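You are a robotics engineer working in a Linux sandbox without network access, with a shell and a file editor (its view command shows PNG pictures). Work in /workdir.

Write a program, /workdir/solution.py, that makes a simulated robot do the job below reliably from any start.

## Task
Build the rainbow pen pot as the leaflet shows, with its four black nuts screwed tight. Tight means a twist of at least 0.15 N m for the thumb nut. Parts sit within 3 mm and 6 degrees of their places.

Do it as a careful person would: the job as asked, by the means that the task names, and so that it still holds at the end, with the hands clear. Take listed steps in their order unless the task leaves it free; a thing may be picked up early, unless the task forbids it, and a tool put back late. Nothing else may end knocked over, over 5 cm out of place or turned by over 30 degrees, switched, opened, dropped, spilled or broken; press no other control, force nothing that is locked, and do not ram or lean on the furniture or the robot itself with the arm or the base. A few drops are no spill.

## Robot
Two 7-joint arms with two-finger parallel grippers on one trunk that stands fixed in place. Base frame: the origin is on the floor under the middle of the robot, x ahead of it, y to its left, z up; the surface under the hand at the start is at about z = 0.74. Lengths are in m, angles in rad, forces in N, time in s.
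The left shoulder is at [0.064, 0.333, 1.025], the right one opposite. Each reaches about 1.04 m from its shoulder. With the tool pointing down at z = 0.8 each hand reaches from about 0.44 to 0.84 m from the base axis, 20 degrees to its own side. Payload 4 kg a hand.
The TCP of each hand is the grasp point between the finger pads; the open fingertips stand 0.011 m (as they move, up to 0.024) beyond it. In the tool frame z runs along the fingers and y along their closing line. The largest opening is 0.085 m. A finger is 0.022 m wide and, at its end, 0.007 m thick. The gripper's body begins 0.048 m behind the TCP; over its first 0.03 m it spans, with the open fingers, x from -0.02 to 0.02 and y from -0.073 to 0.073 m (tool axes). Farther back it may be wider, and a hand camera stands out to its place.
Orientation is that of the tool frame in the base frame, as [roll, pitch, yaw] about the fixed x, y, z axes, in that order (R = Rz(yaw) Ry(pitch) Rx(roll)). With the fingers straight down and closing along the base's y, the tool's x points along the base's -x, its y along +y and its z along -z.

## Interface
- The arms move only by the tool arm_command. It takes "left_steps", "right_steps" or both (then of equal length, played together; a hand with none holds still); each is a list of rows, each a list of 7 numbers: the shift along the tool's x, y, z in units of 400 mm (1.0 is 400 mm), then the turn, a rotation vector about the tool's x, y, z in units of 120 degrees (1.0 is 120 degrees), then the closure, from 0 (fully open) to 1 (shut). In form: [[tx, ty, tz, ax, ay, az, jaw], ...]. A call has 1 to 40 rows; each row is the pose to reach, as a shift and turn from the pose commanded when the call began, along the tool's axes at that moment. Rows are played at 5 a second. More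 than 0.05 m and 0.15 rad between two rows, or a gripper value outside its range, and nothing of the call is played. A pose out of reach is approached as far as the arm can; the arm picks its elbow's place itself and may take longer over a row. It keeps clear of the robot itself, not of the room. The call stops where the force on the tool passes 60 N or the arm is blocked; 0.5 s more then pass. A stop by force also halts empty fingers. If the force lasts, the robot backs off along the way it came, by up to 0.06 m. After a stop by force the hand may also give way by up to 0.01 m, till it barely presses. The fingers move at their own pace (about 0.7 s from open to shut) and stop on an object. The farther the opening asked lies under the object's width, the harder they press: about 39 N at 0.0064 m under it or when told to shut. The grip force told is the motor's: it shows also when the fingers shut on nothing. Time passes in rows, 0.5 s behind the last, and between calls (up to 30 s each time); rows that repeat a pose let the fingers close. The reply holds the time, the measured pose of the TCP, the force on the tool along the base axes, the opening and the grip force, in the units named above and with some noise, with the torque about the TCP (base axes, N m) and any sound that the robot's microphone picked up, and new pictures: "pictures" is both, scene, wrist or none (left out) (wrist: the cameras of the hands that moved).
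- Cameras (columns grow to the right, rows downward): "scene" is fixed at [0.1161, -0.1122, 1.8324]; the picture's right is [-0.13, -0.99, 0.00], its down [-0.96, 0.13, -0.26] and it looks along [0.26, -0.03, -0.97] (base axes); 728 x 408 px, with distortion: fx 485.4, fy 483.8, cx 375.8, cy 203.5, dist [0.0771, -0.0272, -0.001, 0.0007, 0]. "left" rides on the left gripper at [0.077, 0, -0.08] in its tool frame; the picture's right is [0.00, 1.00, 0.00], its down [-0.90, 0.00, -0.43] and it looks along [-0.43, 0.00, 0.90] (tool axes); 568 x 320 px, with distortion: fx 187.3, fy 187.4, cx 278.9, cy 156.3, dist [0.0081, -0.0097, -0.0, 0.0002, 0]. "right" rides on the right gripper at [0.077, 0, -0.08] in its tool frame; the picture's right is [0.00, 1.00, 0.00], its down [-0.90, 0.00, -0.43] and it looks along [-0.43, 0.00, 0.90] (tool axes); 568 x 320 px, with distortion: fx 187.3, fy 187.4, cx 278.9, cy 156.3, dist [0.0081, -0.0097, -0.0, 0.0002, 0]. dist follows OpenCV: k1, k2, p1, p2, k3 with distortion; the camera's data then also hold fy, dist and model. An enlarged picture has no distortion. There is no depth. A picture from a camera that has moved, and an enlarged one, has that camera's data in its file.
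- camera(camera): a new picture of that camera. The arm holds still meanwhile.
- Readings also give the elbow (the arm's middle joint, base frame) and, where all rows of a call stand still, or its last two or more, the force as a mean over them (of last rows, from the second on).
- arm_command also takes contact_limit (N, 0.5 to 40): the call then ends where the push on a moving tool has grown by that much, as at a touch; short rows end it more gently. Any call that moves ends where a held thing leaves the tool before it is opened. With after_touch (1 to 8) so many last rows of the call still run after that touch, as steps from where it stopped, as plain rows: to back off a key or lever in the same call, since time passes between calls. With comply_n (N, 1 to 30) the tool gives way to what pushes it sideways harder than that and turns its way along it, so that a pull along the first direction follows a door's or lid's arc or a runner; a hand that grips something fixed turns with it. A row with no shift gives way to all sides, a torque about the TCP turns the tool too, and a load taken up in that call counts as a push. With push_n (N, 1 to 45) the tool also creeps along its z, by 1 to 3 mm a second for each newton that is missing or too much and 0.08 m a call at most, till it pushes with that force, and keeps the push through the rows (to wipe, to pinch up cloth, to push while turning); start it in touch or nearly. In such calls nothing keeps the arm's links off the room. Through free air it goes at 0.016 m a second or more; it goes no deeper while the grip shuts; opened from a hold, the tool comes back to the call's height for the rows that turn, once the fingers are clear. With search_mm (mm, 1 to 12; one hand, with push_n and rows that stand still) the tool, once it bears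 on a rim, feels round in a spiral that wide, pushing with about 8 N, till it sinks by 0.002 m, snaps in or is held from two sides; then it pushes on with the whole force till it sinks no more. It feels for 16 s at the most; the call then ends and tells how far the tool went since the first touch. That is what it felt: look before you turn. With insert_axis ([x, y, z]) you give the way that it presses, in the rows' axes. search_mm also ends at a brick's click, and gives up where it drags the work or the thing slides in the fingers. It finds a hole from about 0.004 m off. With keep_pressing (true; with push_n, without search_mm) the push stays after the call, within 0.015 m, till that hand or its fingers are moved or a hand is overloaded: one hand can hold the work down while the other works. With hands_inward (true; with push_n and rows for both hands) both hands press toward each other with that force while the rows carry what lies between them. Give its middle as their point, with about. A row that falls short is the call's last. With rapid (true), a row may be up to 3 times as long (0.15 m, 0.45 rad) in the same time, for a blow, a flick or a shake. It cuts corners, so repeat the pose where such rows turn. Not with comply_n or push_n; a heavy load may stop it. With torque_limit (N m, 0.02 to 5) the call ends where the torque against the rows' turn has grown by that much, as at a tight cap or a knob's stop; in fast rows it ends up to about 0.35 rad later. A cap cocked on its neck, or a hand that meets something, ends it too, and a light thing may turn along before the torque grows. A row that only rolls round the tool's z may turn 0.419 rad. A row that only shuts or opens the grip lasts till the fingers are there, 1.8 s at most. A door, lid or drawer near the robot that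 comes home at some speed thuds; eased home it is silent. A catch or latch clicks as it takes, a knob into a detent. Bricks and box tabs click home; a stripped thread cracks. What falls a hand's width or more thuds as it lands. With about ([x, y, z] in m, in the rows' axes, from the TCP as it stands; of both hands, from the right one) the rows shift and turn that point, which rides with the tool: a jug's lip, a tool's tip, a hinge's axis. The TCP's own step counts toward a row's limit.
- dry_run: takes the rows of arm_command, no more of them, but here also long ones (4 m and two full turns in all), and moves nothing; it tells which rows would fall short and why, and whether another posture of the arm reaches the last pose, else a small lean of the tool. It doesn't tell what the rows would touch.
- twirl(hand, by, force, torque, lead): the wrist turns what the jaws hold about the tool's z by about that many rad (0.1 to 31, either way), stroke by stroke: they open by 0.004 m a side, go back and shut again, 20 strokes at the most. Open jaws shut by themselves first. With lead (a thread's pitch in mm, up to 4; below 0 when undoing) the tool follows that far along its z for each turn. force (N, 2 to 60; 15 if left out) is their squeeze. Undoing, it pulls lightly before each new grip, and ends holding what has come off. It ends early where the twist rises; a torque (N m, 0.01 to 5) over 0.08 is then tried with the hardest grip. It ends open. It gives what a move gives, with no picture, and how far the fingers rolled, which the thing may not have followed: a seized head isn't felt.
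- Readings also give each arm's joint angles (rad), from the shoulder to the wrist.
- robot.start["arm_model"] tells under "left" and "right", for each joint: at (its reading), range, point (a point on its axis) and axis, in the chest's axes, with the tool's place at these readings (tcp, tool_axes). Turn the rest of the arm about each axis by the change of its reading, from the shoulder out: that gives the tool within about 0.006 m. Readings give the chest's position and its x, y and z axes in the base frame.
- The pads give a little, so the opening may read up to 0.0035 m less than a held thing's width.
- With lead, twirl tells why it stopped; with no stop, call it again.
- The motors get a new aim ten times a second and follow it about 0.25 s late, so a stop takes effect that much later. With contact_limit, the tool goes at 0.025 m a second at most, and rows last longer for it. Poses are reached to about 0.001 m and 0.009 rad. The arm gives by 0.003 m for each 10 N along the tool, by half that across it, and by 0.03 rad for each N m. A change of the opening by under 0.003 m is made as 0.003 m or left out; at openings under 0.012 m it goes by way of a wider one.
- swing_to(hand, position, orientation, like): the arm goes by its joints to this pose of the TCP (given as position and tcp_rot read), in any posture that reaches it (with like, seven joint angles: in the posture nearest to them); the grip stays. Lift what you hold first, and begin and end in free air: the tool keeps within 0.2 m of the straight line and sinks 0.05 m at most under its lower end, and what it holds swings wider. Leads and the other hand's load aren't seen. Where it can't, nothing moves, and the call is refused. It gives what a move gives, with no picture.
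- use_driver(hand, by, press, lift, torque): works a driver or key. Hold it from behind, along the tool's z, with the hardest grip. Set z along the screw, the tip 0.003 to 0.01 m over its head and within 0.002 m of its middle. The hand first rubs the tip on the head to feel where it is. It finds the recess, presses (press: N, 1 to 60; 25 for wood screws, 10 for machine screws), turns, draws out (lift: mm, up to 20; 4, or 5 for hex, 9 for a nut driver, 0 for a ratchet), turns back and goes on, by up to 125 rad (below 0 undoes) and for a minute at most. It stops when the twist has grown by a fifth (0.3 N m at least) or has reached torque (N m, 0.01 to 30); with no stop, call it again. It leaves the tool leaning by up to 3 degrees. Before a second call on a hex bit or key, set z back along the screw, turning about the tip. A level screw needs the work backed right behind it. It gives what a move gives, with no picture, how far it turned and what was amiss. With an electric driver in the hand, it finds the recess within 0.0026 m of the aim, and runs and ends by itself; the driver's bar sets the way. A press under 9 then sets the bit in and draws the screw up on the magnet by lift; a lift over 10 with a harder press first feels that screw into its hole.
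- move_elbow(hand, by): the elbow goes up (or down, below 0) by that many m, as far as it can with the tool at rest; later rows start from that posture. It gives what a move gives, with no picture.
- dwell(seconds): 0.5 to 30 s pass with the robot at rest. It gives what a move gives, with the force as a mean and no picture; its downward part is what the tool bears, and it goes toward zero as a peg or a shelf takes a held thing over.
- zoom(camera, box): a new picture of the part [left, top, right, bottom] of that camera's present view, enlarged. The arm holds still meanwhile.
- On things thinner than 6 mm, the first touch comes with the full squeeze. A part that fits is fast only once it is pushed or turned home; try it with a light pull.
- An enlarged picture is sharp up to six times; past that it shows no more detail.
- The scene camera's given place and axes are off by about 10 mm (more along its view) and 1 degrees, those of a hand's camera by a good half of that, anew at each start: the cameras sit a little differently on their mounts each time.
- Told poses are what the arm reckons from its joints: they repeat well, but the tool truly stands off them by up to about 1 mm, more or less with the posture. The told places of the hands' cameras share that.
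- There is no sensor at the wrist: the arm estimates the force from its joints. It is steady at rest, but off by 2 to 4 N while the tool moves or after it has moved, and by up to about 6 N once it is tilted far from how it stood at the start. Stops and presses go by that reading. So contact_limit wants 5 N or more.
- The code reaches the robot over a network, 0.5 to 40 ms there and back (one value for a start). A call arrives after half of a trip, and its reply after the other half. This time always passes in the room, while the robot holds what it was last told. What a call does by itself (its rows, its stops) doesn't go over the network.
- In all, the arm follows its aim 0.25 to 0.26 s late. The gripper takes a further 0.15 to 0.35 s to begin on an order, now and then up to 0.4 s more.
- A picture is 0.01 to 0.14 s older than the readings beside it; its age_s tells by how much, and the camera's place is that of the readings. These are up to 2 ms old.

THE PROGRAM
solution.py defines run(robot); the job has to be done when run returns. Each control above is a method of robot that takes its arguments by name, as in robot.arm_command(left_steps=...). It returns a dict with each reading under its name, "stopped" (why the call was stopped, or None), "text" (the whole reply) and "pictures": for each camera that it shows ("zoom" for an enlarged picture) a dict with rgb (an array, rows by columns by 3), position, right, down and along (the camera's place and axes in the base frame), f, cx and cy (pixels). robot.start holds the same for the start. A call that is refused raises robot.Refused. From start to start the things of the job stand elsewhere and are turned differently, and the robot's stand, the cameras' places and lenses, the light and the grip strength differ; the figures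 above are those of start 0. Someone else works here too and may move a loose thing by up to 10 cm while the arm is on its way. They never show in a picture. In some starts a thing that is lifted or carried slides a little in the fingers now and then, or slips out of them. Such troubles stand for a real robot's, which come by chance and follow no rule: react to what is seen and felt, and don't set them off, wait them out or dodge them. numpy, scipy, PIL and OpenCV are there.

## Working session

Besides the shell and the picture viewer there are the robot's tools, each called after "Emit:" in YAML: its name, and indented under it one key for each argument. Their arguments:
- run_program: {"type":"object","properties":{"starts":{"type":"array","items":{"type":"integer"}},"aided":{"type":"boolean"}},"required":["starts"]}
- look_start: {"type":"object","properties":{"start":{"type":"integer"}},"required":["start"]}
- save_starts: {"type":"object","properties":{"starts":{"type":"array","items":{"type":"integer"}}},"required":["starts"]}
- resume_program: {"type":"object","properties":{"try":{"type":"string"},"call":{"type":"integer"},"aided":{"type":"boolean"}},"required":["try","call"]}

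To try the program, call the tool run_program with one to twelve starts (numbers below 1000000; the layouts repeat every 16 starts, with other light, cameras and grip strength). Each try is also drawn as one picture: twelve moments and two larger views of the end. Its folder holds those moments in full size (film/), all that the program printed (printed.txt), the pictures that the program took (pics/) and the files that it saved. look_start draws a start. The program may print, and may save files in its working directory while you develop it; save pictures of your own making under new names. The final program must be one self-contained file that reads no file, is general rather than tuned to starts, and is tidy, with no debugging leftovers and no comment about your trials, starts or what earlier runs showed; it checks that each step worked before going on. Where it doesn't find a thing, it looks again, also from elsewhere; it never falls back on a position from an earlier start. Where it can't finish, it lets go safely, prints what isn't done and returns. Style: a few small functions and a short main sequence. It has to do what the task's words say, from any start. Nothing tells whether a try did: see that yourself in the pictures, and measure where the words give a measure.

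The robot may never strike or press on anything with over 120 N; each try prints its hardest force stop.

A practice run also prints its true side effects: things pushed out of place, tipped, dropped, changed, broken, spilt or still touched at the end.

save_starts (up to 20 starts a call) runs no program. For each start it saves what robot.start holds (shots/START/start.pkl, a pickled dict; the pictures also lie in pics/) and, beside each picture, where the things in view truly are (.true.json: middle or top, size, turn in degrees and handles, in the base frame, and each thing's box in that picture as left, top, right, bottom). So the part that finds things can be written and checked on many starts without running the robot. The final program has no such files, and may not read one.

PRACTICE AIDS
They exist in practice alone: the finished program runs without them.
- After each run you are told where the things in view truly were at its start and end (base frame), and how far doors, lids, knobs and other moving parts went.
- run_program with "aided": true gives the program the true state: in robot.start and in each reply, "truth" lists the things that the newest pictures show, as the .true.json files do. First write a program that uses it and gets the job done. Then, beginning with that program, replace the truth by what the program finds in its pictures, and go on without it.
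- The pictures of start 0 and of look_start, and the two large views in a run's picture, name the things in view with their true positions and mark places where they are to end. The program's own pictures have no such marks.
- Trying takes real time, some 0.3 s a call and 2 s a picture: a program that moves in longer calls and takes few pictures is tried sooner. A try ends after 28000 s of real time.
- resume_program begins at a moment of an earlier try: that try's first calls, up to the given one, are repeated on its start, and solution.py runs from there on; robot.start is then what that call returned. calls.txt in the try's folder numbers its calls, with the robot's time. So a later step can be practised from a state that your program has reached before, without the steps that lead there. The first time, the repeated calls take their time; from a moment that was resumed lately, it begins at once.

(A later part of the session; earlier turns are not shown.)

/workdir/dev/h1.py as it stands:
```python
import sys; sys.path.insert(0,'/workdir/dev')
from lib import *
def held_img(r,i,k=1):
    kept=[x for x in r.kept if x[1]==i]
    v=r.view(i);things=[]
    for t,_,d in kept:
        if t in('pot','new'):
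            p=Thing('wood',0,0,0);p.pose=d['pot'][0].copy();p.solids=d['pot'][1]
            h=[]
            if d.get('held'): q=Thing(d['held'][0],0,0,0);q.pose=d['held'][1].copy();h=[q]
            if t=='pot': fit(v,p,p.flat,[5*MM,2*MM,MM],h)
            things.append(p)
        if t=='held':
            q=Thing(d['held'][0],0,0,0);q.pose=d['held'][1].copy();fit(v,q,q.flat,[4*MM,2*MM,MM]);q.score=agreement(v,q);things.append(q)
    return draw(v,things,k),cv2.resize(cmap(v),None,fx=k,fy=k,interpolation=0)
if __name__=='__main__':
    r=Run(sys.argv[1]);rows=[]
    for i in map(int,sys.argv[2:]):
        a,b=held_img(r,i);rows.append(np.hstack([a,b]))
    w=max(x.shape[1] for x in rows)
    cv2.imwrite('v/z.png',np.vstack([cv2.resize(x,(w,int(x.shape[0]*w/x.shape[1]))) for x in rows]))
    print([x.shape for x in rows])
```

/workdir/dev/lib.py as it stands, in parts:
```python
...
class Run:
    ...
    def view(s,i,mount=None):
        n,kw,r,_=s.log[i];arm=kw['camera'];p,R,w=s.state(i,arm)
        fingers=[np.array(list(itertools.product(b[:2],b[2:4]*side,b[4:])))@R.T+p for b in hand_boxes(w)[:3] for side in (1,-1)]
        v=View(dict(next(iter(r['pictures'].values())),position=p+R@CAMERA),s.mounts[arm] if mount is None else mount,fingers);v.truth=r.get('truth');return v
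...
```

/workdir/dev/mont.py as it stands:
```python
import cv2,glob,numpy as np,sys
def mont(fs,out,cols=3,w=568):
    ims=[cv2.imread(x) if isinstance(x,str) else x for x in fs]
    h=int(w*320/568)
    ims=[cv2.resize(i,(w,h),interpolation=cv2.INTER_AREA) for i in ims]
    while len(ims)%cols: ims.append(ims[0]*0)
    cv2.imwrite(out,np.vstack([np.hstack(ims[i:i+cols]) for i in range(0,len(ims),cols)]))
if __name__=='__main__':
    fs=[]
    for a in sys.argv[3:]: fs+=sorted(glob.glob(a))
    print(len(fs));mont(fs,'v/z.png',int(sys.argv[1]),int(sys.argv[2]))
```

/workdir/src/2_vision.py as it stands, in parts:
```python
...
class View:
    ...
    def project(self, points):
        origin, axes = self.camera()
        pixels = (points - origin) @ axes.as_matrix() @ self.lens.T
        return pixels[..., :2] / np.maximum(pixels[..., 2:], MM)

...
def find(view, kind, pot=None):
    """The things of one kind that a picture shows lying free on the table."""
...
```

```bash
cd /workdir; cat > dev/f <<'E'
#!/bin/bash
sed 's/\.\([0-9][0-9][0-9]\)[0-9]*/.\1/g; s/ [0-9]*s\]/]/' | cut -c1-${1:-150}
E
chmod +x dev/f; for n in 38 42 35; do echo == $n; grep -vE '\] (pot|same|mount|free|seen|held|grip|STOP|cost)' runs/022_start$n/notes.txt | dev/f 250 | head -45; done
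```

```text
== 38
[29] SURVEY bebebebeblblgrgrnunununuororpupurereyeye 20 [0.365, -0.119, 0.749, 0.0, 0.0, 2.438] 77
[37] took True 0.020
[51] photos bead-side [0.439, 0.042, 0.750, 0.0, 1.570, -0.740] [('barrel bead', [0.439, 0.044, 0.751], 90)]
[51] fitted [0.439, 0.043, 0.750, 0.0, 1.570, -0.695] -0.740
[58] took True 0.020
[71] photos bead-up [0.436, 0.044, 0.748, 0.0, 0.0, -0.695] []
[81] photos nut-up0 [0.309, -0.553, 0.749, 0.0, 0.0, 1.245] []
[88] took True 0.026
[102] photos nut-side1 [0.498, -0.332, 0.752, 0.0, 1.570, -1.114] []
[102] fitted [0.497, -0.330, 0.752, 0.0, 1.570, -1.004] -1.114
[109] took True 0.026
[123] photos nut-down [0.500, -0.341, 0.749, 0.0, 0.0, -0.504] []
[129] took True 0.025
[145] photos nut-side2 [0.495, -0.287, 0.752, 0.0, 1.570, 0.886] []
[145] fitted [0.496, -0.286, 0.752, 0.0, 1.570, 0.878] 0.886
[151] took True 0.025
[167] photos nut-up [0.437, -0.284, 0.749, 0.0, 0.0, 0.876] []
[178] low [0.489, -0.376, 0.791]
[191] photos stick-side [0.442, -0.300, 0.749, 1.570, 0.0, 3.655] []
[197] took True 0.012
[212] photos stick-flat [0.46, -0.338, 0.746, 0.0, 0.0, 3.443] []
[265] MAP X(0.2,0.5,4.9) X(1.1,-0.0,5.2) ok(-0.7,-0.2,2.8) X(-0.6,0.2,4.9) X(-0.3,-0.4,4.8) X(1.0,-0.3,5.3) ok(-0.3,0.1,3.1) X(0.0,1.4,5.6) X(-0.0,-1.2,5.0)
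[283] SEARCH [-4.348, 3.394, 1.115]
[286] SEARCH [-3.628, -0.998, 4.0]
[289] SEARCH [-5.535, 0.47, 8.995]
[292] SEARCH [-4.828, 5.165, 10.068]
[292] Traceback (most recent call last):
  File "solution.py", line 973, in run
    locate_pot(table, slot, grip)
    ~~~~~~~~~~^^^^^^^^^^^^^^^^^^^
  File "solution.py", line 758, in locate_pot
    raise Unfinished("the pot could not be made out")
<run_path>.Unfinished: the pot could not be made out

== 42
[29] SURVEY bebebebeblblgrgrnunununuororpupurereyeye 20 [0.432, -0.236, 0.749, 0.0, 0.0, 3.104] 87
[37] took True 0.020
[52] photos bead-side [0.598, -0.343, 0.750, 0.0, 1.570, 1.515] [('barrel bead', [0.598, -0.342, 0.751], 90)]
[52] fitted [0.598, -0.342, 0.750, 0.0, 1.570, 1.559] 1.515
[58] took True 0.020
[73] photos bead-up [0.559, -0.365, 0.748, 0.0, 0.0, 1.059] []
[84] photos nut-up0 [0.318, -0.512, 0.749, 0.0, 0.0, 3.037] []
[91] took True 0.025
[105] photos nut-side1 [0.563, 0.006, 0.752, 0.0, 1.570, -0.890] []
[105] fitted [0.563, 0.008, 0.752, 0.0, 1.570, -0.859] -0.890
[112] took True 0.025
[125] photos nut-down [0.378, -0.000, 0.749, 0.0, 0.0, -0.858] []
[131] took True 0.025
[145] photos nut-side2 [0.615, -0.399, 0.752, 0.0, 1.570, -0.183] []
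[145] fitted [0.614, -0.398, 0.752, 0.0, 1.570, -0.135] -0.183
[151] took True 0.025
[165] photos nut-up [0.612, -0.400, 0.749, 0.0, 0.0, -0.135] []
[176] low [0.518, -0.518, 0.791]
[188] photos stick-side [0.522, -0.510, 0.749, 1.570, 0.0, 0.032] []
[193] MISSED yellow 18.2 [-0.395, 0.612, -0.2]
[193] took False 0.018
[203] photos stick-flat [0.522, -0.510, 0.749, 1.570, 0.0, 0.052] []
[249] SEARCH [-7.314, 1.888, 5.300]
[252] SEARCH [-2.091, -3.750, -3.180]
[255] SEARCH [-7.254, 2.045, 3.747]
[258] SEARCH [-2.265, -3.26, -4.415]
[258] Traceback (most recent call last):
  File "solution.py", line 973, in run
    locate_pot(table, slot, grip)
    ~~~~~~~~~~^^^^^^^^^^^^^^^^^^^
  File "solution.py", line 758, in locate_pot
    raise Unfinished("the pot could not be made out")
<run_path>.Unfinished: the pot could not be made out

== 35
[29] SURVEY bebebebeblblgrgrnunununuororpupurereyeye 20 [0.387, -0.175, 0.749, 0.0, 0.0, 3.128] 23
[38] took True 0.020
[53] photos bead-side [0.498, -0.025, 0.750, 0.0, 1.570, -0.017] [('barrel bead', [0.496, -0.025, 0.75], 90)]
[53] fitted [0.497, -0.024, 0.750, 0.0, 1.570, -0.047] -0.017
[59] took True 0.020
[73] photos bead-up [0.498, -0.020, 0.748, 0.0, 0.0, -0.048] [('barrel bead', [0.497, -0.02, 0.748], 180)]
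[84] photos nut-up0 [0.486, -0.473, 0.749, 0.0, 0.0, 3.127] []
[91] took True 0.025
[104] photos nut-side1 [0.557, -0.041, 0.752, 0.0, 1.570, -0.298] []
[104] fitted [0.557, -0.040, 0.752, 0.0, 1.570, -0.310] -0.298
[108] MISSED nut 36.0 [9.441, -2.803, 40.854]
[108] took False 0.036
[119] photos nut-down [0.558, -0.041, 0.749, 0.0, 0.0, -0.313] []
[124] MISSED nut 21.6 [-0.434, -0.067, 0.454]
[124] took False 0.021
[136] photos nut-side2 [0.560, -0.041, 0.752, 0.0, 1.570, 1.257] []
[136] fitted [0.559, -0.040, 0.752, 0.0, 1.570, 1.416] 1.257
[141] MISSED nut 21.6 [-0.492, 0.303, -0.245]
[141] took False 0.021
[153] photos nut-up [0.561, -0.043, 0.749, 0.0, 0.0, 1.416] []
[162] UNWIND right False [-1.332, 1.422, -1.009, 0.915, 0.024, 2.049, 0.545] [0.380, -0.599, 0.915, 0.099, -0.138, 1.393]
[164] swung [-0.038, 0.325, 0.375, 1.637, -0.127, 1.201, 0.141] [0.464, -0.459, 0.999, -0.3, 0.003, -0.001]
[167] low [0.386, -0.590, 0.782]
[179] photos stick-side [0.386, -0.559, 0.749, 1.570, 0.0, 0.095] [('drilled stick', [0.385, -0.558, 0.746], 0)]
[184] MISSED yellow 18.0 [-0.362, 0.145, 0.1]
[184] took False 0.018
[194] photos stick-flat [0.386, -0.560, 0.749, 1.570, 0.0, 0.104] [('drilled stick', [0.385, -0.56, 0.746], 0)]
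[200] MISSED nut 21.2 [0.323, -0.002, 0.2]
[263] MAP X(-1.1,1.5,9.8) X(-1.5,-1.5,13.8) X(-1.3,1.9,10.4) X(-1.1,2.9,22.3) X(-1.9,1.7,22.3) X(-0.8,0.9,10.9) X(-2.3,3.7,9.8) X(-2.4,3.2,28.1) X(-1.9,0.9,23.1)
[329] MAP X(-0.8,1.1,9.9) X(-2.0,3.6,9.3) X(-0.9,1.4,10.0) X(-1.0,3.4,9.2) X(-1.2,6.0,21.1) X(-0.8,0.0,10.5) X(-0.9,2.4,10.5) X(-1.0,3.2,10.1) X(-0.7,2.4,28.8)
[418] MAP X(-0.9,3.0,9.8) X(0.3,4.9,21.8) X(-1.3,2.4,9.7) X(-1.2,2.5,9.7) X(0.5,5.7,21.9) X(0.3,2.8,10.3) X(0.5,1.4,9.5) X(-1.3,2.5,9.6) X(0.6,7.0,21.8)
[419] EMPTY nut
[449] SURVEY bebebebeblblgrgrnununuororpupurereyeye 19 [0.387, -0.175, 0.749, 0.0, 0.0, 3.128] 23
```

```bash
cd /workdir; cat > dev/ph.py <<'E'
import sys; sys.path.insert(0,'/workdir/dev')
from lib import *
rows=[]
for name,tags in (('022_start38','bead-side nut-up0 nut-side1 nut-down nut-side2'),('022_start42','nut-up0 nut-side1 nut-down nut-side2 nut-up')):
    r=Run(name)
    for tag in tags.split():
        row=[]
        for t,i,k in r.kept:
            if t=='photo' and k['tag_']==tag:
                v=r.view(i);f=[x for x in find(v,k['kind']) if np.linalg.norm(x.pose[:2]-k['pose'][:2])<.04]
                u=v.project((f[0].pose if f else k['pose'])[None,:3])[0]
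                im=cv2.getRectSubPix(np.uint8(np.clip(v.rgb[:,:,::-1],0,1.2)**.7*215),(70,70),tuple(map(float,u)))
                row.append(cv2.resize(im,(170,170),interpolation=cv2.INTER_CUBIC))
        rows.append(np.hstack(row))
cv2.imwrite('v/z.png',np.hstack([np.vstack(rows[:5]),np.vstack(rows[5:])]))
E
python3 dev/ph.py; cp v/z.png v/a.png; sed -i 's/if t in(.pot.,.new.):/if t in("pot","new") and not things:/' dev/h1.py; grep -E '^\[(2[4-5][0-9]) ' runs/022_start42/notes.txt | grep '] pot' | dev/f;  python3 dev/h1.py 022_start42 243 248 251
```

```text
[243] pot [0.101, 0.091, -0.311] 0.774
[248] pot [-2.314, -3.111, 5.300] 0.376
[251] pot [-2.091, -3.750, -3.180] 0.373
[254] pot [-2.254, -2.954, 3.747] 0.373
[257] pot [-2.265, -3.26, -4.415] 0.366
[(319, 1136, 3), (319, 1136, 3), (319, 1136, 3)]
```

View /workdir/v/a.png

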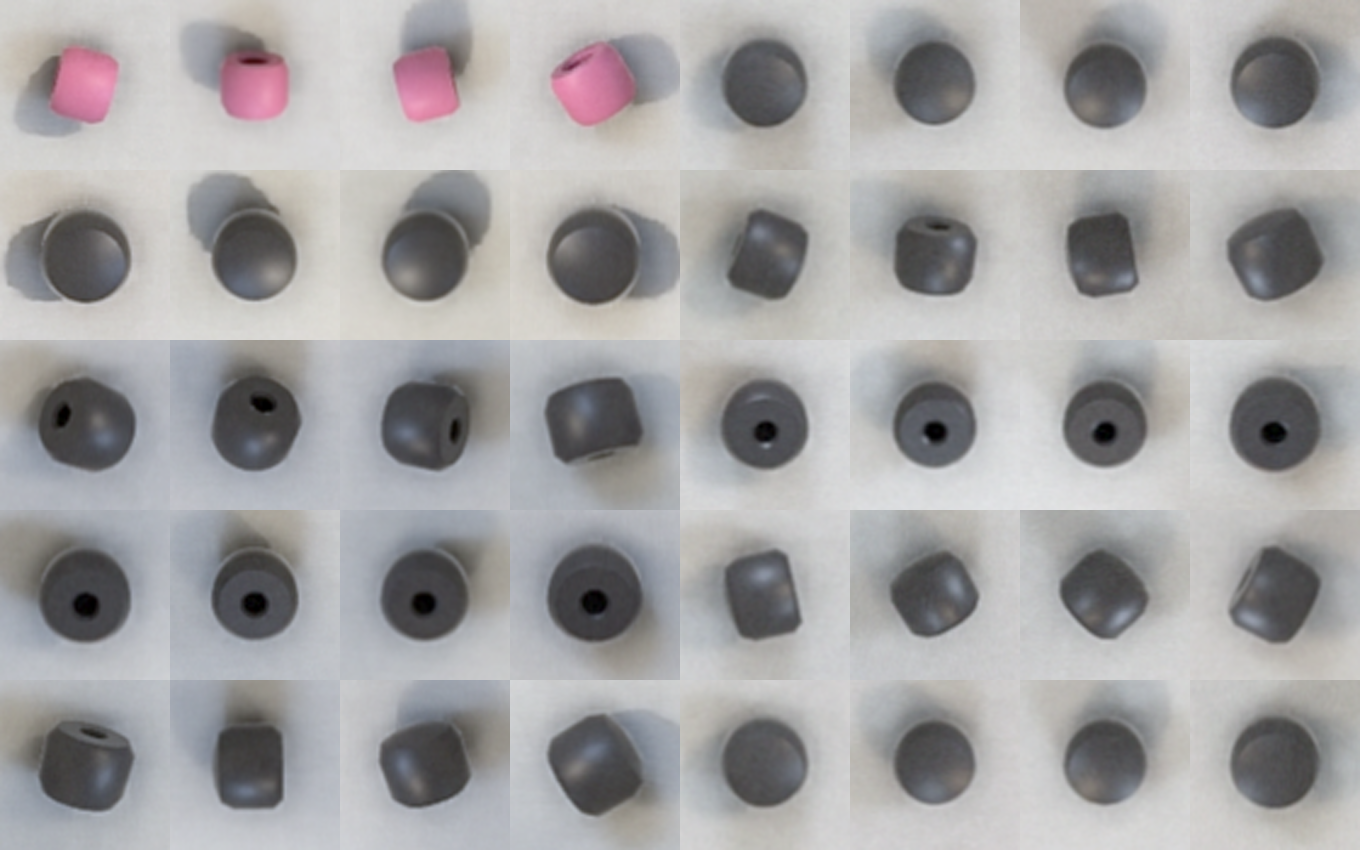

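View /workdir/v/z.png

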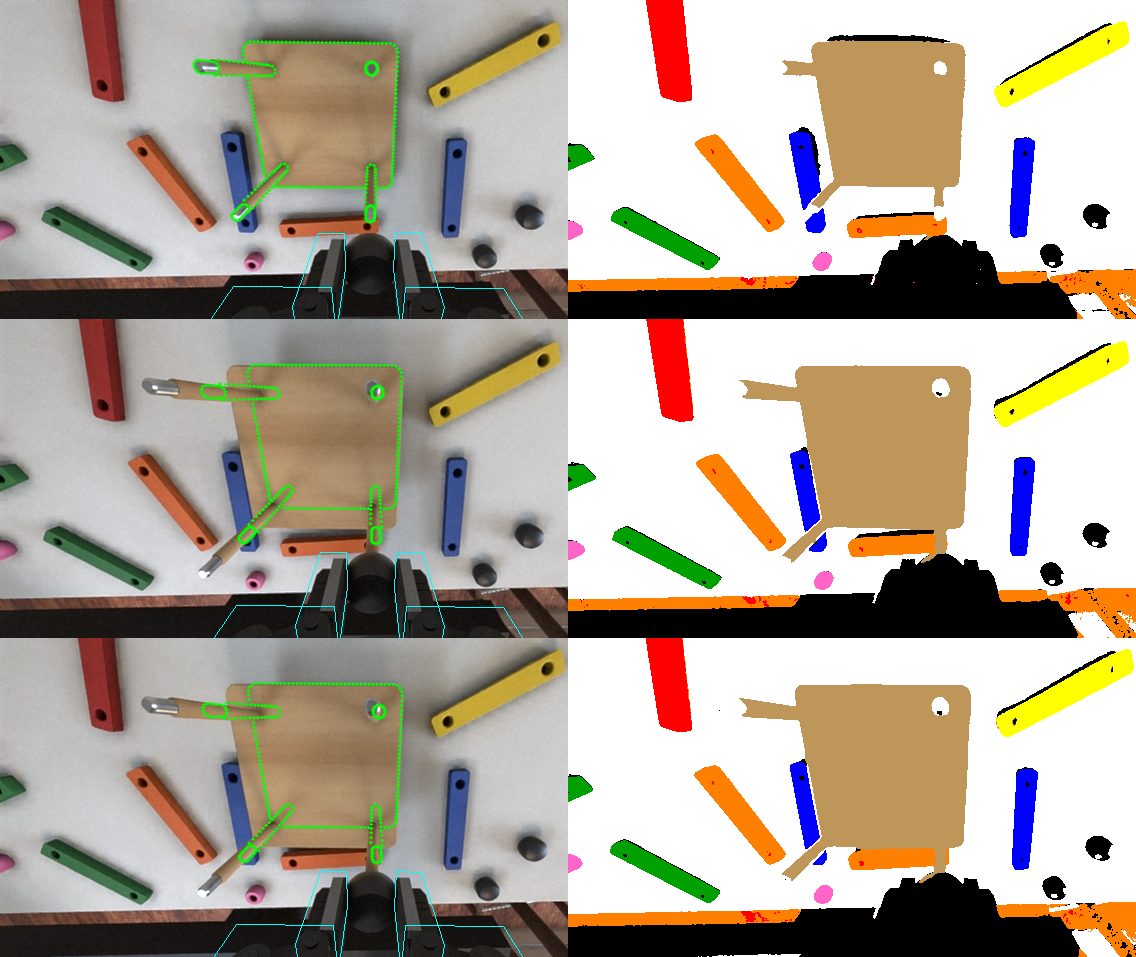

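```bash
cd /workdir; grep -E '\] (pot|STOP|SLID)' runs/022_start42/notes.txt | tail -n 22 | dev/f 90;  grep -E '\] (pot|SLID)' runs/022_start38/notes.txt | tail -n 18 | dev/f 90; grep -E '^\[10[5-8] ' runs/022_start35/notes.txt | dev/f
```

```text
[40] STOP turn_once/put_down/lower/move stopped in row 4 (right hand): the force on the to
[94] STOP turn_once/put_down/lower/move stopped in row 4 (right hand): the force on the to
[133] STOP turn_once/put_down/lower/move stopped in row 4 (right hand): the force on the t
[176] STOP run/run/lower/move stopped in row 4 (right hand): the force on the tool changed
[213] pot [-0.480, -0.277, -0.339] 0.779
[215] STOP run/run/lower/move stopped in row 1 (right hand): the force on the tool changed
[218] pot [-0.412, 0.226, -0.138] 0.768
[223] pot [0.084, 0.148, 0.457] 0.779
[228] pot [0.005, -0.558, -1.587] 0.775
[233] pot [-0.139, 0.267, -0.568] 0.772
[238] pot [0.079, 0.041, 0.834] 0.779
[240] STOP run/run/lower/move stopped in row 1 (right hand): the force on the tool changed
[243] pot [0.101, 0.091, -0.311] 0.774
[248] pot [-2.314, -3.111, 5.300] 0.376
[251] pot [-2.091, -3.750, -3.180] 0.373
[254] pot [-2.254, -2.954, 3.747] 0.373
[257] pot [-2.265, -3.26, -4.415] 0.366
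[222] pot [-1.196, -0.688, 0.612] 0.747
[227] pot [-0.075, 0.086, 0.058] 0.741
[232] pot [0.058, -0.218, -0.616] 0.738
[237] pot [-0.174, 0.027, 2.593] 0.742
[242] pot [-0.122, 0.231, 0.139] 0.740
[247] pot [0.121, -0.142, -0.577] 0.741
[252] pot [0.127, 0.139, 0.392] 0.744
[257] pot [-0.172, -0.094, 2.188] 0.75
[262] pot [0.085, 0.160, -0.341] 0.745
[267] pot [-0.473, 0.558, -0.734] 0.755
[272] pot [-0.287, -0.178, 3.733] 0.75
[277] pot [-0.001, 0.018, 0.234] 0.752
[282] pot [0.651, 3.394, 1.115] 0.333
[285] pot [1.371, 4.001, 4.0] 0.346
[288] pot [-0.535, 5.47, 8.995] 0.348
[291] pot [0.171, 5.165, 10.068] 0.340
[108] STOP turn_once/take/lower/move stopped in row 4 (right hand): the force on the tool changed by as much as was asked; the commanded pose now lies
[108] MISSED nut 36.0 [9.441, -2.803, 40.854]
[108] took False 0.036
```

```bash
cd /workdir && ls && wc -l src/*
```

```text
dev
pics
runs
shots
solution.py
src
src_v1
src_v2
start0
v
   94 src/1_kit.py
  247 src/2_vision.py
  150 src/3_arm.py
  416 src/4_job.py
  907 total
```

```bash
cd /workdir && cat src/1_kit.py src/2_vision.py
```

```text
"""Builds the rainbow pen pot.

The right hand threads every part onto the posts. The left hand fetches what lies out of the
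right one's reach and holds the pot while the nuts are tightened.
"""
import itertools

import cv2
import numpy as np
from scipy.ndimage import gaussian_filter1d, map_coordinates
from scipy.optimize import least_squares
from scipy.spatial import Delaunay, cKDTree
from scipy.spatial.transform import Rotation

MM = 0.001
TABLE = 0.74
TRAVEL = 0.915          # TCP height at which a held part clears the pot
FINGERTIP = 23.5 * MM   # how far the nearly shut fingers reach past the TCP
CAMERA = np.array([0.077, 0, -0.08])    # a hand camera's place in the tool frame
TWIST = 0.3             # N m that each nut is tightened to
THREAD = 4 * MM         # how high a nut stands over its seat once it is started
LEANS = [0, -0.2, 0.2, -0.45, 0.45]     # how far the hand may be tipped to get at a part
POST = 43 * MM          # the posts stand at (+-POST, +-POST) on the base

# The leaflet's layers from the bottom up: the kind of part and its places (x, y, yaw) on the base.
ALONG = [(0, POST, 0), (0, -POST, 0)]
ACROSS = [(POST, 0, np.pi / 2), (-POST, 0, np.pi / 2)]
CORNERS = [(POST, POST, 0), (POST, -POST, 0), (-POST, -POST, 0), (-POST, POST, 0)]
LAYERS = [("red", ALONG), ("orange", ACROSS), ("yellow", ALONG), ("bead", CORNERS),
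          ("green", ACROSS), ("blue", ALONG), ("purple", ACROSS), ("nut", CORNERS)]
HUES = {"bead": (-50, -9), "red": (-9, 10), "orange": (10, 26), "wood": (26, 40), "yellow": (40, 75),
        "green": (90, 170), "blue": (195, 243), "purple": (243, 295)}


class Unfinished(Exception):
    """The job cannot be carried further."""


def wrap(angle, period=2 * np.pi):
    return (angle + period / 2) % period - period / 2


def unit(angle):
    return np.array([np.cos(angle), np.sin(angle)])


def place(points, pose):
    """Points of a thing's own frame at its pose (x, y, z, roll, pitch, yaw)."""
    return Rotation.from_euler("xyz", pose[3:]).apply(points) + pose[:3]


def solid(length, width, height, corner, inset, taper):
    """Points round a centred, rounded block whose top and bottom are drawn in (sizes in mm)."""
    ways = unit((np.arange(24) + 0.5) * np.pi / 12).T
    centres = np.sign(ways) * [length / 2 - corner, width / 2 - corner]
    rings = [(inset, -height / 2), (0, taper - height / 2), (0, height / 2 - taper), (inset, height / 2)]
    return MM * np.vstack([np.c_[centres + ways * (corner - i), np.full(24, z)] for i, z in rings])


SHAPES = {kind: solid(112, 18, 12, 3, 0.5, 0.5) for kind, _ in LAYERS}
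SHAPES.update(bead=solid(21, 21, 16, 10.5, 1.2, 3), nut=solid(26, 26, 19.5, 13, 2.2, 4.7),
              wood=solid(128, 128, 18, 8, 0.5, 0.5))


class Thing:
    """A rigid thing: convex solids, each of one colour, and the pose of their frame."""

    def __init__(self, kind, x, y, yaw, tipped=False):
        self.kind, self.tipped, self.missed = kind, tipped, []
        self.size = np.ptp(SHAPES[kind], axis=0)
        self.round = kind in ("bead", "nut")
        self.flat = [0, 1] if self.round and not tipped else [0, 1, 5]      # the pose's entries that show on a level
        self.width, self.height = self.size[[2, 1] if tipped and not self.round else [1, 1 if tipped else 2]]
        tilt = np.pi / 2 * tipped * np.array([not self.round, self.round])
        self.pose = np.r_[x, y, TABLE + self.height / 2, tilt, yaw]
        self.solids = [(kind, SHAPES[kind])]
        if kind == "wood":
            for x, y, _ in CORNERS:
                self.solids += [("wood", solid(8, 8, 86, 4, 0.7, 0.7) + [x, y, 52 * MM]),
                                ("steel", solid(6, 6, 13, 3, 0.7, 0.7) + [x, y, 101.5 * MM])]

    def kinds(self):
        return np.array([kind for kind, _ in self.solids])

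    def bodies(self):
        return [place(points, self.pose) for _, points in self.solids]

    def rims(self):
        """Close-set points along the top edge of each solid."""
        tops = np.array([points[-24:] for points in self.bodies()])
        return np.linspace(tops, np.roll(tops, 1, 1), 2 if self.round else 16, endpoint=False).reshape(-1, 3)

    def apart(self, other):
        return np.linalg.norm(self.pose[:2] - other.pose[:2])


# ---------------------------------------------------------------- seeing

class View:
    """A white-balanced, undistorted picture with its camera and a colour name for each pixel."""

    def __init__(self, picture, mount, hand):
        self.picture, self.mount, self.hand = picture, mount, hand
        self.lens = np.array([[picture["f"], 0, picture["cx"]],
                              [0, picture.get("fy", picture["f"]), picture["cy"]], [0, 0, 1]])
        rgb = cv2.undistort(picture["rgb"], self.lens, np.array(picture.get("dist", np.zeros(5)), float))
        _, saturation, value = cv2.split(cv2.cvtColor(rgb, cv2.COLOR_RGB2HSV))
        pale = (saturation < 55) & (value >= np.percentile(value[saturation < 55], 55))
        self.rgb = (rgb / np.median(rgb[pale], axis=0)).astype(np.float32)
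        hue, saturation, value = cv2.split(cv2.cvtColor(cv2.GaussianBlur(self.rgb, (0, 0), 0.6), cv2.COLOR_RGB2HSV))
        self.value, self.names = value, np.where(value < 0.45, "nut", "table").astype("U6")
        for kind, (low, high) in HUES.items():
            self.names[((hue - low) % 360 < high - low) & (saturation > 0.27) & (saturation * value > 0.09)] = kind
        bright = cv2.morphologyEx(np.uint8((self.names == "table") & (value > 0.6)), cv2.MORPH_OPEN, np.ones((5, 5)))
        patches = cv2.findContours(bright, cv2.RETR_EXTERNAL, cv2.CHAIN_APPROX_SIMPLE)[0]
        largest = max(patches, key=cv2.contourArea, default=np.zeros((1, 2), np.int32))
        self.table = cv2.erode(cv2.fillConvexPoly(bright * 0, cv2.convexHull(largest), 1), np.ones((3, 3)))

    def camera(self):
        """The camera's place and axes, corrected for how it sits on its mount."""
        told = Rotation.from_matrix(np.array([self.picture[k] for k in ("right", "down", "along")]).T)
        return self.picture["position"] + told.apply(self.mount[:3]), told * Rotation.from_rotvec(self.mount[3:])

    def project(self, points):
        origin, axes = self.camera()
        pixels = (points - origin) @ axes.as_matrix() @ self.lens.T
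        return pixels[..., :2] / np.maximum(pixels[..., 2:], MM)

    def rays(self, pixels):
        origin, axes = self.camera()
        return origin, axes.apply(np.c_[pixels, np.ones(len(pixels))] @ np.linalg.inv(self.lens).T)

    def cast(self, pixels, z):
        origin, rays = self.rays(pixels)
        return origin + rays * np.reshape((z - origin[2]) / np.minimum(rays[:, 2], -MM), (-1, 1))

    def sample(self, plane, pixels):
        column, row = np.clip(np.round(pixels), 0, np.array(plane.shape[::-1]) - 1).astype(int).T
        return plane[row, column].T

    def name(self, pixels):
        return self.sample(self.names, pixels)

    def slopes(self):
        """Each pixel's edge direction, as a complex number of twice that angle and a size of up to 1."""
        down, right = np.gradient(cv2.GaussianBlur(np.sqrt(self.rgb), (0, 0), 1), axis=(0, 1))
        doubled = ((right + 1j * down) ** 2).sum(2)
        return doubled / (abs(doubled) + 2e-4)

    def scale(self, point):
        """Pixels per metre at a point."""
        origin, axes = self.camera()
        return self.lens[0, 0] / ((point - origin) @ axes.as_matrix()[:, 2])


def hull(view, points):
    """Indices of the points that make up a solid's silhouette, and all the points' pixels."""
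    pixels = view.project(points)
    return cv2.convexHull(pixels.astype(np.float32), returnPoints=False)[:, 0], pixels


def hidden(view, points, bodies, margin=2.0):
    """Which points lie outside the picture, or behind the fingers or one of the bodies."""
    pixels = view.project(points)
    found = ((pixels < margin) | (pixels > np.array(view.names.shape[::-1]) - 1 - margin)).any(1)
    for body in bodies + view.hand:
        corners, seen = hull(view, body)
        sides = np.roll(seen[corners], -1, 0) - seen[corners]
        outward = sides[:, ::-1] * [1, -1] / np.hypot(*sides.T)[:, None]
        outside = (pixels @ outward.T - (seen[corners] * outward).sum(1)).max(1)
        found |= (outside < margin) & (points[:, 2] < body[:, 2].max() - 0.2 * MM)
    return found


def outline(view, thing, others=()):
    """The visible silhouettes of a thing's solids: points in its frame, outward normals, solid numbers."""
    bodies, samples = thing.bodies(), []
    for number, (_, points) in enumerate(thing.solids):
        corners, pixels = hull(view, bodies[number])
        corners = np.r_[corners, corners[0]]
        sides = np.diff(pixels[corners], axis=0)
        way = np.r_[0, np.cumsum(np.hypot(*sides.T))]
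        stops = (np.arange(count := int(np.clip(way[-1] / 4, 20, 150))) + 0.5) * way[-1] / count
        spots = np.array([np.interp(stops, way, axis) for axis in points[corners].T]).T
        sides = sides[np.searchsorted(way, stops) - 1]
        rest = bodies[:number] + bodies[number + 1:] + [body for other in others for body in other.bodies()]
        shown = ~hidden(view, place(spots, thing.pose), rest)
        normals = sides[:, ::-1] * [1, -1] / np.hypot(*sides.T)[:, None]
        samples.append((spots[shown], normals[shown], np.full(shown.sum(), number)))
    return [np.concatenate(column) for column in zip(*samples)]


def edges(view, pixels, normals, kinds, reach, beyond):
    """The strongest change within reach pixels along each normal that ends this colour, and how clear it is."""
    steps = np.arange(-reach - 3, reach + 3.1, 0.25)
    lines = pixels[:, None] + steps[:, None] * normals[:, None]
    colours = np.stack([map_coordinates(plane, [lines[..., 1], lines[..., 0]], order=1, mode="nearest")
                        for plane in cv2.split(view.rgb)], -1)
    tints = colours / (colours.sum(2, keepdims=True) + 0.1)
    change = (np.linalg.norm(gaussian_filter1d(colours, 3, axis=1, order=1), axis=2)
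              * (np.linalg.norm(gaussian_filter1d(tints, 5, axis=1, order=1), axis=2) + 0.001)
              * np.where(view.name(lines + beyond * normals[:, None]) == kinds[:, None], 0.1, 1))[:, 12:-12]
    weights = (change / (change.max(1, keepdims=True) + 1e-12)) ** 8
    weights *= abs(np.arange(change.shape[1]) - change.argmax(1)[:, None]) <= 4
    shift = weights @ steps[12:-12] / (weights.sum(1) + 1e-12)
    return pixels + shift[:, None] * normals, np.minimum(1, np.sqrt(change.max(1) / 1e-4))


def fit(view, thing, free, reaches, others=()):
    """Moves the free entries of a thing's pose till its silhouettes lie on the picture's edges."""
    for reach in reaches:
        points, normals, numbers = outline(view, thing, others)
        if len(points) < 10:
            return
        scale = view.scale(thing.pose[:3])
        reach = max(1.5, reach * scale)
        found, weights = edges(view, view.project(place(points, thing.pose)), normals, thing.kinds()[numbers],
                               reach, 1 + 2 * MM * scale)
        moves = np.diag([MM, MM, MM, 0.02, 0.02, 0.02])[free]

        def misfit(step):
            pixels = view.project(place(points, thing.pose + step @ moves))
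            return np.r_[((pixels - found) * normals).sum(1) * weights, 0.05 * step]

        thing.pose += least_squares(misfit, np.zeros(len(free)), loss="cauchy", f_scale=max(0.6, reach / 6)).x @ moves


def agreement(view, thing, others=(), last=False):
    """The share of the visible silhouettes (or of the last solid's) with their own colour inside only."""
    points, normals, numbers = outline(view, thing, others)
    pixels, kinds = view.project(place(points, thing.pose)), thing.kinds()[numbers]
    step = normals * max(1.3, 2.2 * MM * view.scale(thing.pose[:3]))
    sides = np.array([pixels - step, pixels + 1.5 * step])
    (inner, outer), (dark, light) = view.name(sides), view.sample(view.value, sides)
    black = np.isin(inner, ["nut", "table"]) & ((dark < 0.72 * light) | np.isin(outer, list(HUES)))
    good = np.where(kinds == "nut", black, (inner == kinds) & (outer != kinds))
    good = good[numbers == len(thing.solids) - 1 if last else kinds != "steel"]
    return good.mean() if len(good) >= 8 else 0


def marks(view, part):
    """Points on the edges that a picture shows on and round a part, at its top's height, and their directions."""
    slopes, (corners, pixels) = view.slopes(), hull(view, part.bodies()[0])
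    mask = cv2.fillConvexPoly(np.zeros(slopes.shape, np.uint8), np.int32(pixels[corners].round()), 1)
    rows, columns = np.nonzero(cv2.dilate(mask, np.ones((5, 5))) * abs(slopes) > 0.5)
    points = view.cast(np.c_[columns, rows], part.pose[2] + part.height / 2)
    chosen = np.flatnonzero(~hidden(view, points, []))[::5]
    return points[chosen], slopes[rows, columns][chosen]


def find(view, kind, pot=None):
    """The things of one kind that a picture shows lying free on the table."""
    mask = (view.names == kind) * view.table
    if kind == "wood":
        mask = cv2.morphologyEx(mask, cv2.MORPH_OPEN, np.ones((9, 9)))
    found = []
    for contour in cv2.findContours(mask, cv2.RETR_EXTERNAL, cv2.CHAIN_APPROX_NONE)[0]:
        thing = Thing(kind, 0, 0, 0)
        spots = view.cast(contour[:, 0], thing.pose[2])[:, :2]
        centre, sides, degrees = cv2.minAreaRect(spots.astype(np.float32))
        excess = np.sort(sides)[::-1] - thing.size[:2]
        if len(contour) < 10 or not (-14 * MM < excess).all() or (excess > 45 * MM).any() or np.hypot(*centre) > 1.1:
            continue
        thing.pose[[0, 1, 5]] = *centre, np.radians(degrees + 90 * (sides[1] > sides[0]))
        if hidden(view, thing.bodies()[0], pot.bodies() if pot else []).mean() > 0.3:
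            continue
        fit(view, thing, thing.flat, [5 * MM, 2 * MM])
        thing.score = agreement(view, thing)
        if thing.score > 0.35:
            found.append(thing)
    return found


def search(view, pot):
    """Moves the pot's pose to where, within 12 cm, the picture matches its colours best."""
    points, normals, numbers = (column[::3] for column in outline(view, pot))
    points = place(points, pot.pose)
    inner = view.cast(view.project(points) - normals * 4 * MM * view.scale(pot.pose[:3]), points[:, 2]) - pot.pose[:3]
    spots, best = pot.pose[:3] + np.mgrid[-0.12:0.12:0.005, -0.12:0.12:0.005, 0:1].reshape(3, -1).T, []
    for turn in np.arange(-1.5, 1.5, 0.1):
        names = view.name(view.project(Rotation.from_euler("z", turn).apply(inner) + spots[:, None]))
        scores = (names == pot.kinds()[numbers]).mean(1) - abs(turn) / 20
        best.append((scores.max(), np.r_[spots[scores.argmax()], 0, 0, pot.pose[5] + turn]))
    pot.pose = max(best, key=lambda choice: choice[0])[1]


def sightings(views, radius, pot=None):
    """Groups of (view, thing) in which pictures from well apart show one thing at the same place."""
    groups = []
    for view, kind in itertools.product(views, SHAPES):
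        for thing in find(view, kind, pot):
            group = next((g for g in groups if g[0][1].kind == kind and g[0][1].apart(thing) < radius), None)
            if group is None:
                groups.append(group := [])
            group.append((view, thing))
    return [group for group in groups if np.ptp([view.camera()[0] for view, _ in group], axis=0).max() > 0.12]


def distinct(groups):
    """The best sighting of each thing; a vague dark spot is not taken for a nut."""
    things = []
    for group in sorted(groups, key=len, reverse=True):
        thing = max(group, key=lambda seen: seen[1].score * seen[0].scale(seen[1].pose[:3]))[1]
        clear = thing.kind != "nut" or max(seen.score for _, seen in group) > 0.65
        if clear and not any(other.kind == thing.kind and other.apart(thing) < 17 * MM for other in things):
            things.append(thing)
    return things


def calibrate(views, radius):
    """Sets the camera's mount so that all its pictures put each stick at the same place."""
    sticks = [[(view, view.project(thing.pose[None, :3])) for view, thing in group]
              for group in sightings(views, radius) if group[0][1].size[2] < 13 * MM]
    sizes = np.repeat([6 * MM, 0.01], 3)

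    def scatter(offset):
        views[0].mount[:] = offset * sizes
        spots = [np.array([view.cast(pixel, TABLE + 6 * MM)[0, :2] for view, pixel in stick]) for stick in sticks]
        return np.concatenate([(spot - spot.mean(0)).ravel() / MM for spot in spots] + [0.5 * offset])

    scatter(least_squares(scatter, views[0].mount / sizes, loss="soft_l1").x)
    return len(sticks) >= 3


def tall_points(views):
    """Points on whatever stands high on the table, triangulated between successive pictures."""
    sift = cv2.SIFT_create(contrastThreshold=0.02)
    marks = [sift.detectAndCompute(np.uint8(np.clip(view.rgb.mean(2) * 200, 0, 255)), None) for view in views]
    points = [np.zeros((0, 3))]
    for i in range(len(views) - 1):
        pairs = [best for best, second in cv2.BFMatcher().knnMatch(marks[i][1], marks[i + 1][1], 2)
                 if best.distance < 0.75 * second.distance]
        a, u = views[i].rays(np.reshape([marks[i][0][pair.queryIdx].pt for pair in pairs], (-1, 2)))
        b, v = views[i + 1].rays(np.reshape([marks[i + 1][0][pair.trainIdx].pt for pair in pairs], (-1, 2)))
        across = np.cross(u, v)
        size = np.linalg.norm(across, axis=1) + 1e-9
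        depth = (np.cross(b - a, v) * across).sum(1) / size ** 2
        points.append((a + u * depth[:, None])[(abs(across @ (b - a)) / size < 3 * MM) & (depth > 0.1) & (depth < 0.7)])
    points = np.vstack(points)
    points = points[points[:, 2] > TABLE + 30 * MM]
    return points[cKDTree(points).query_ball_point(points, 50 * MM, return_length=True) >= 6]
```

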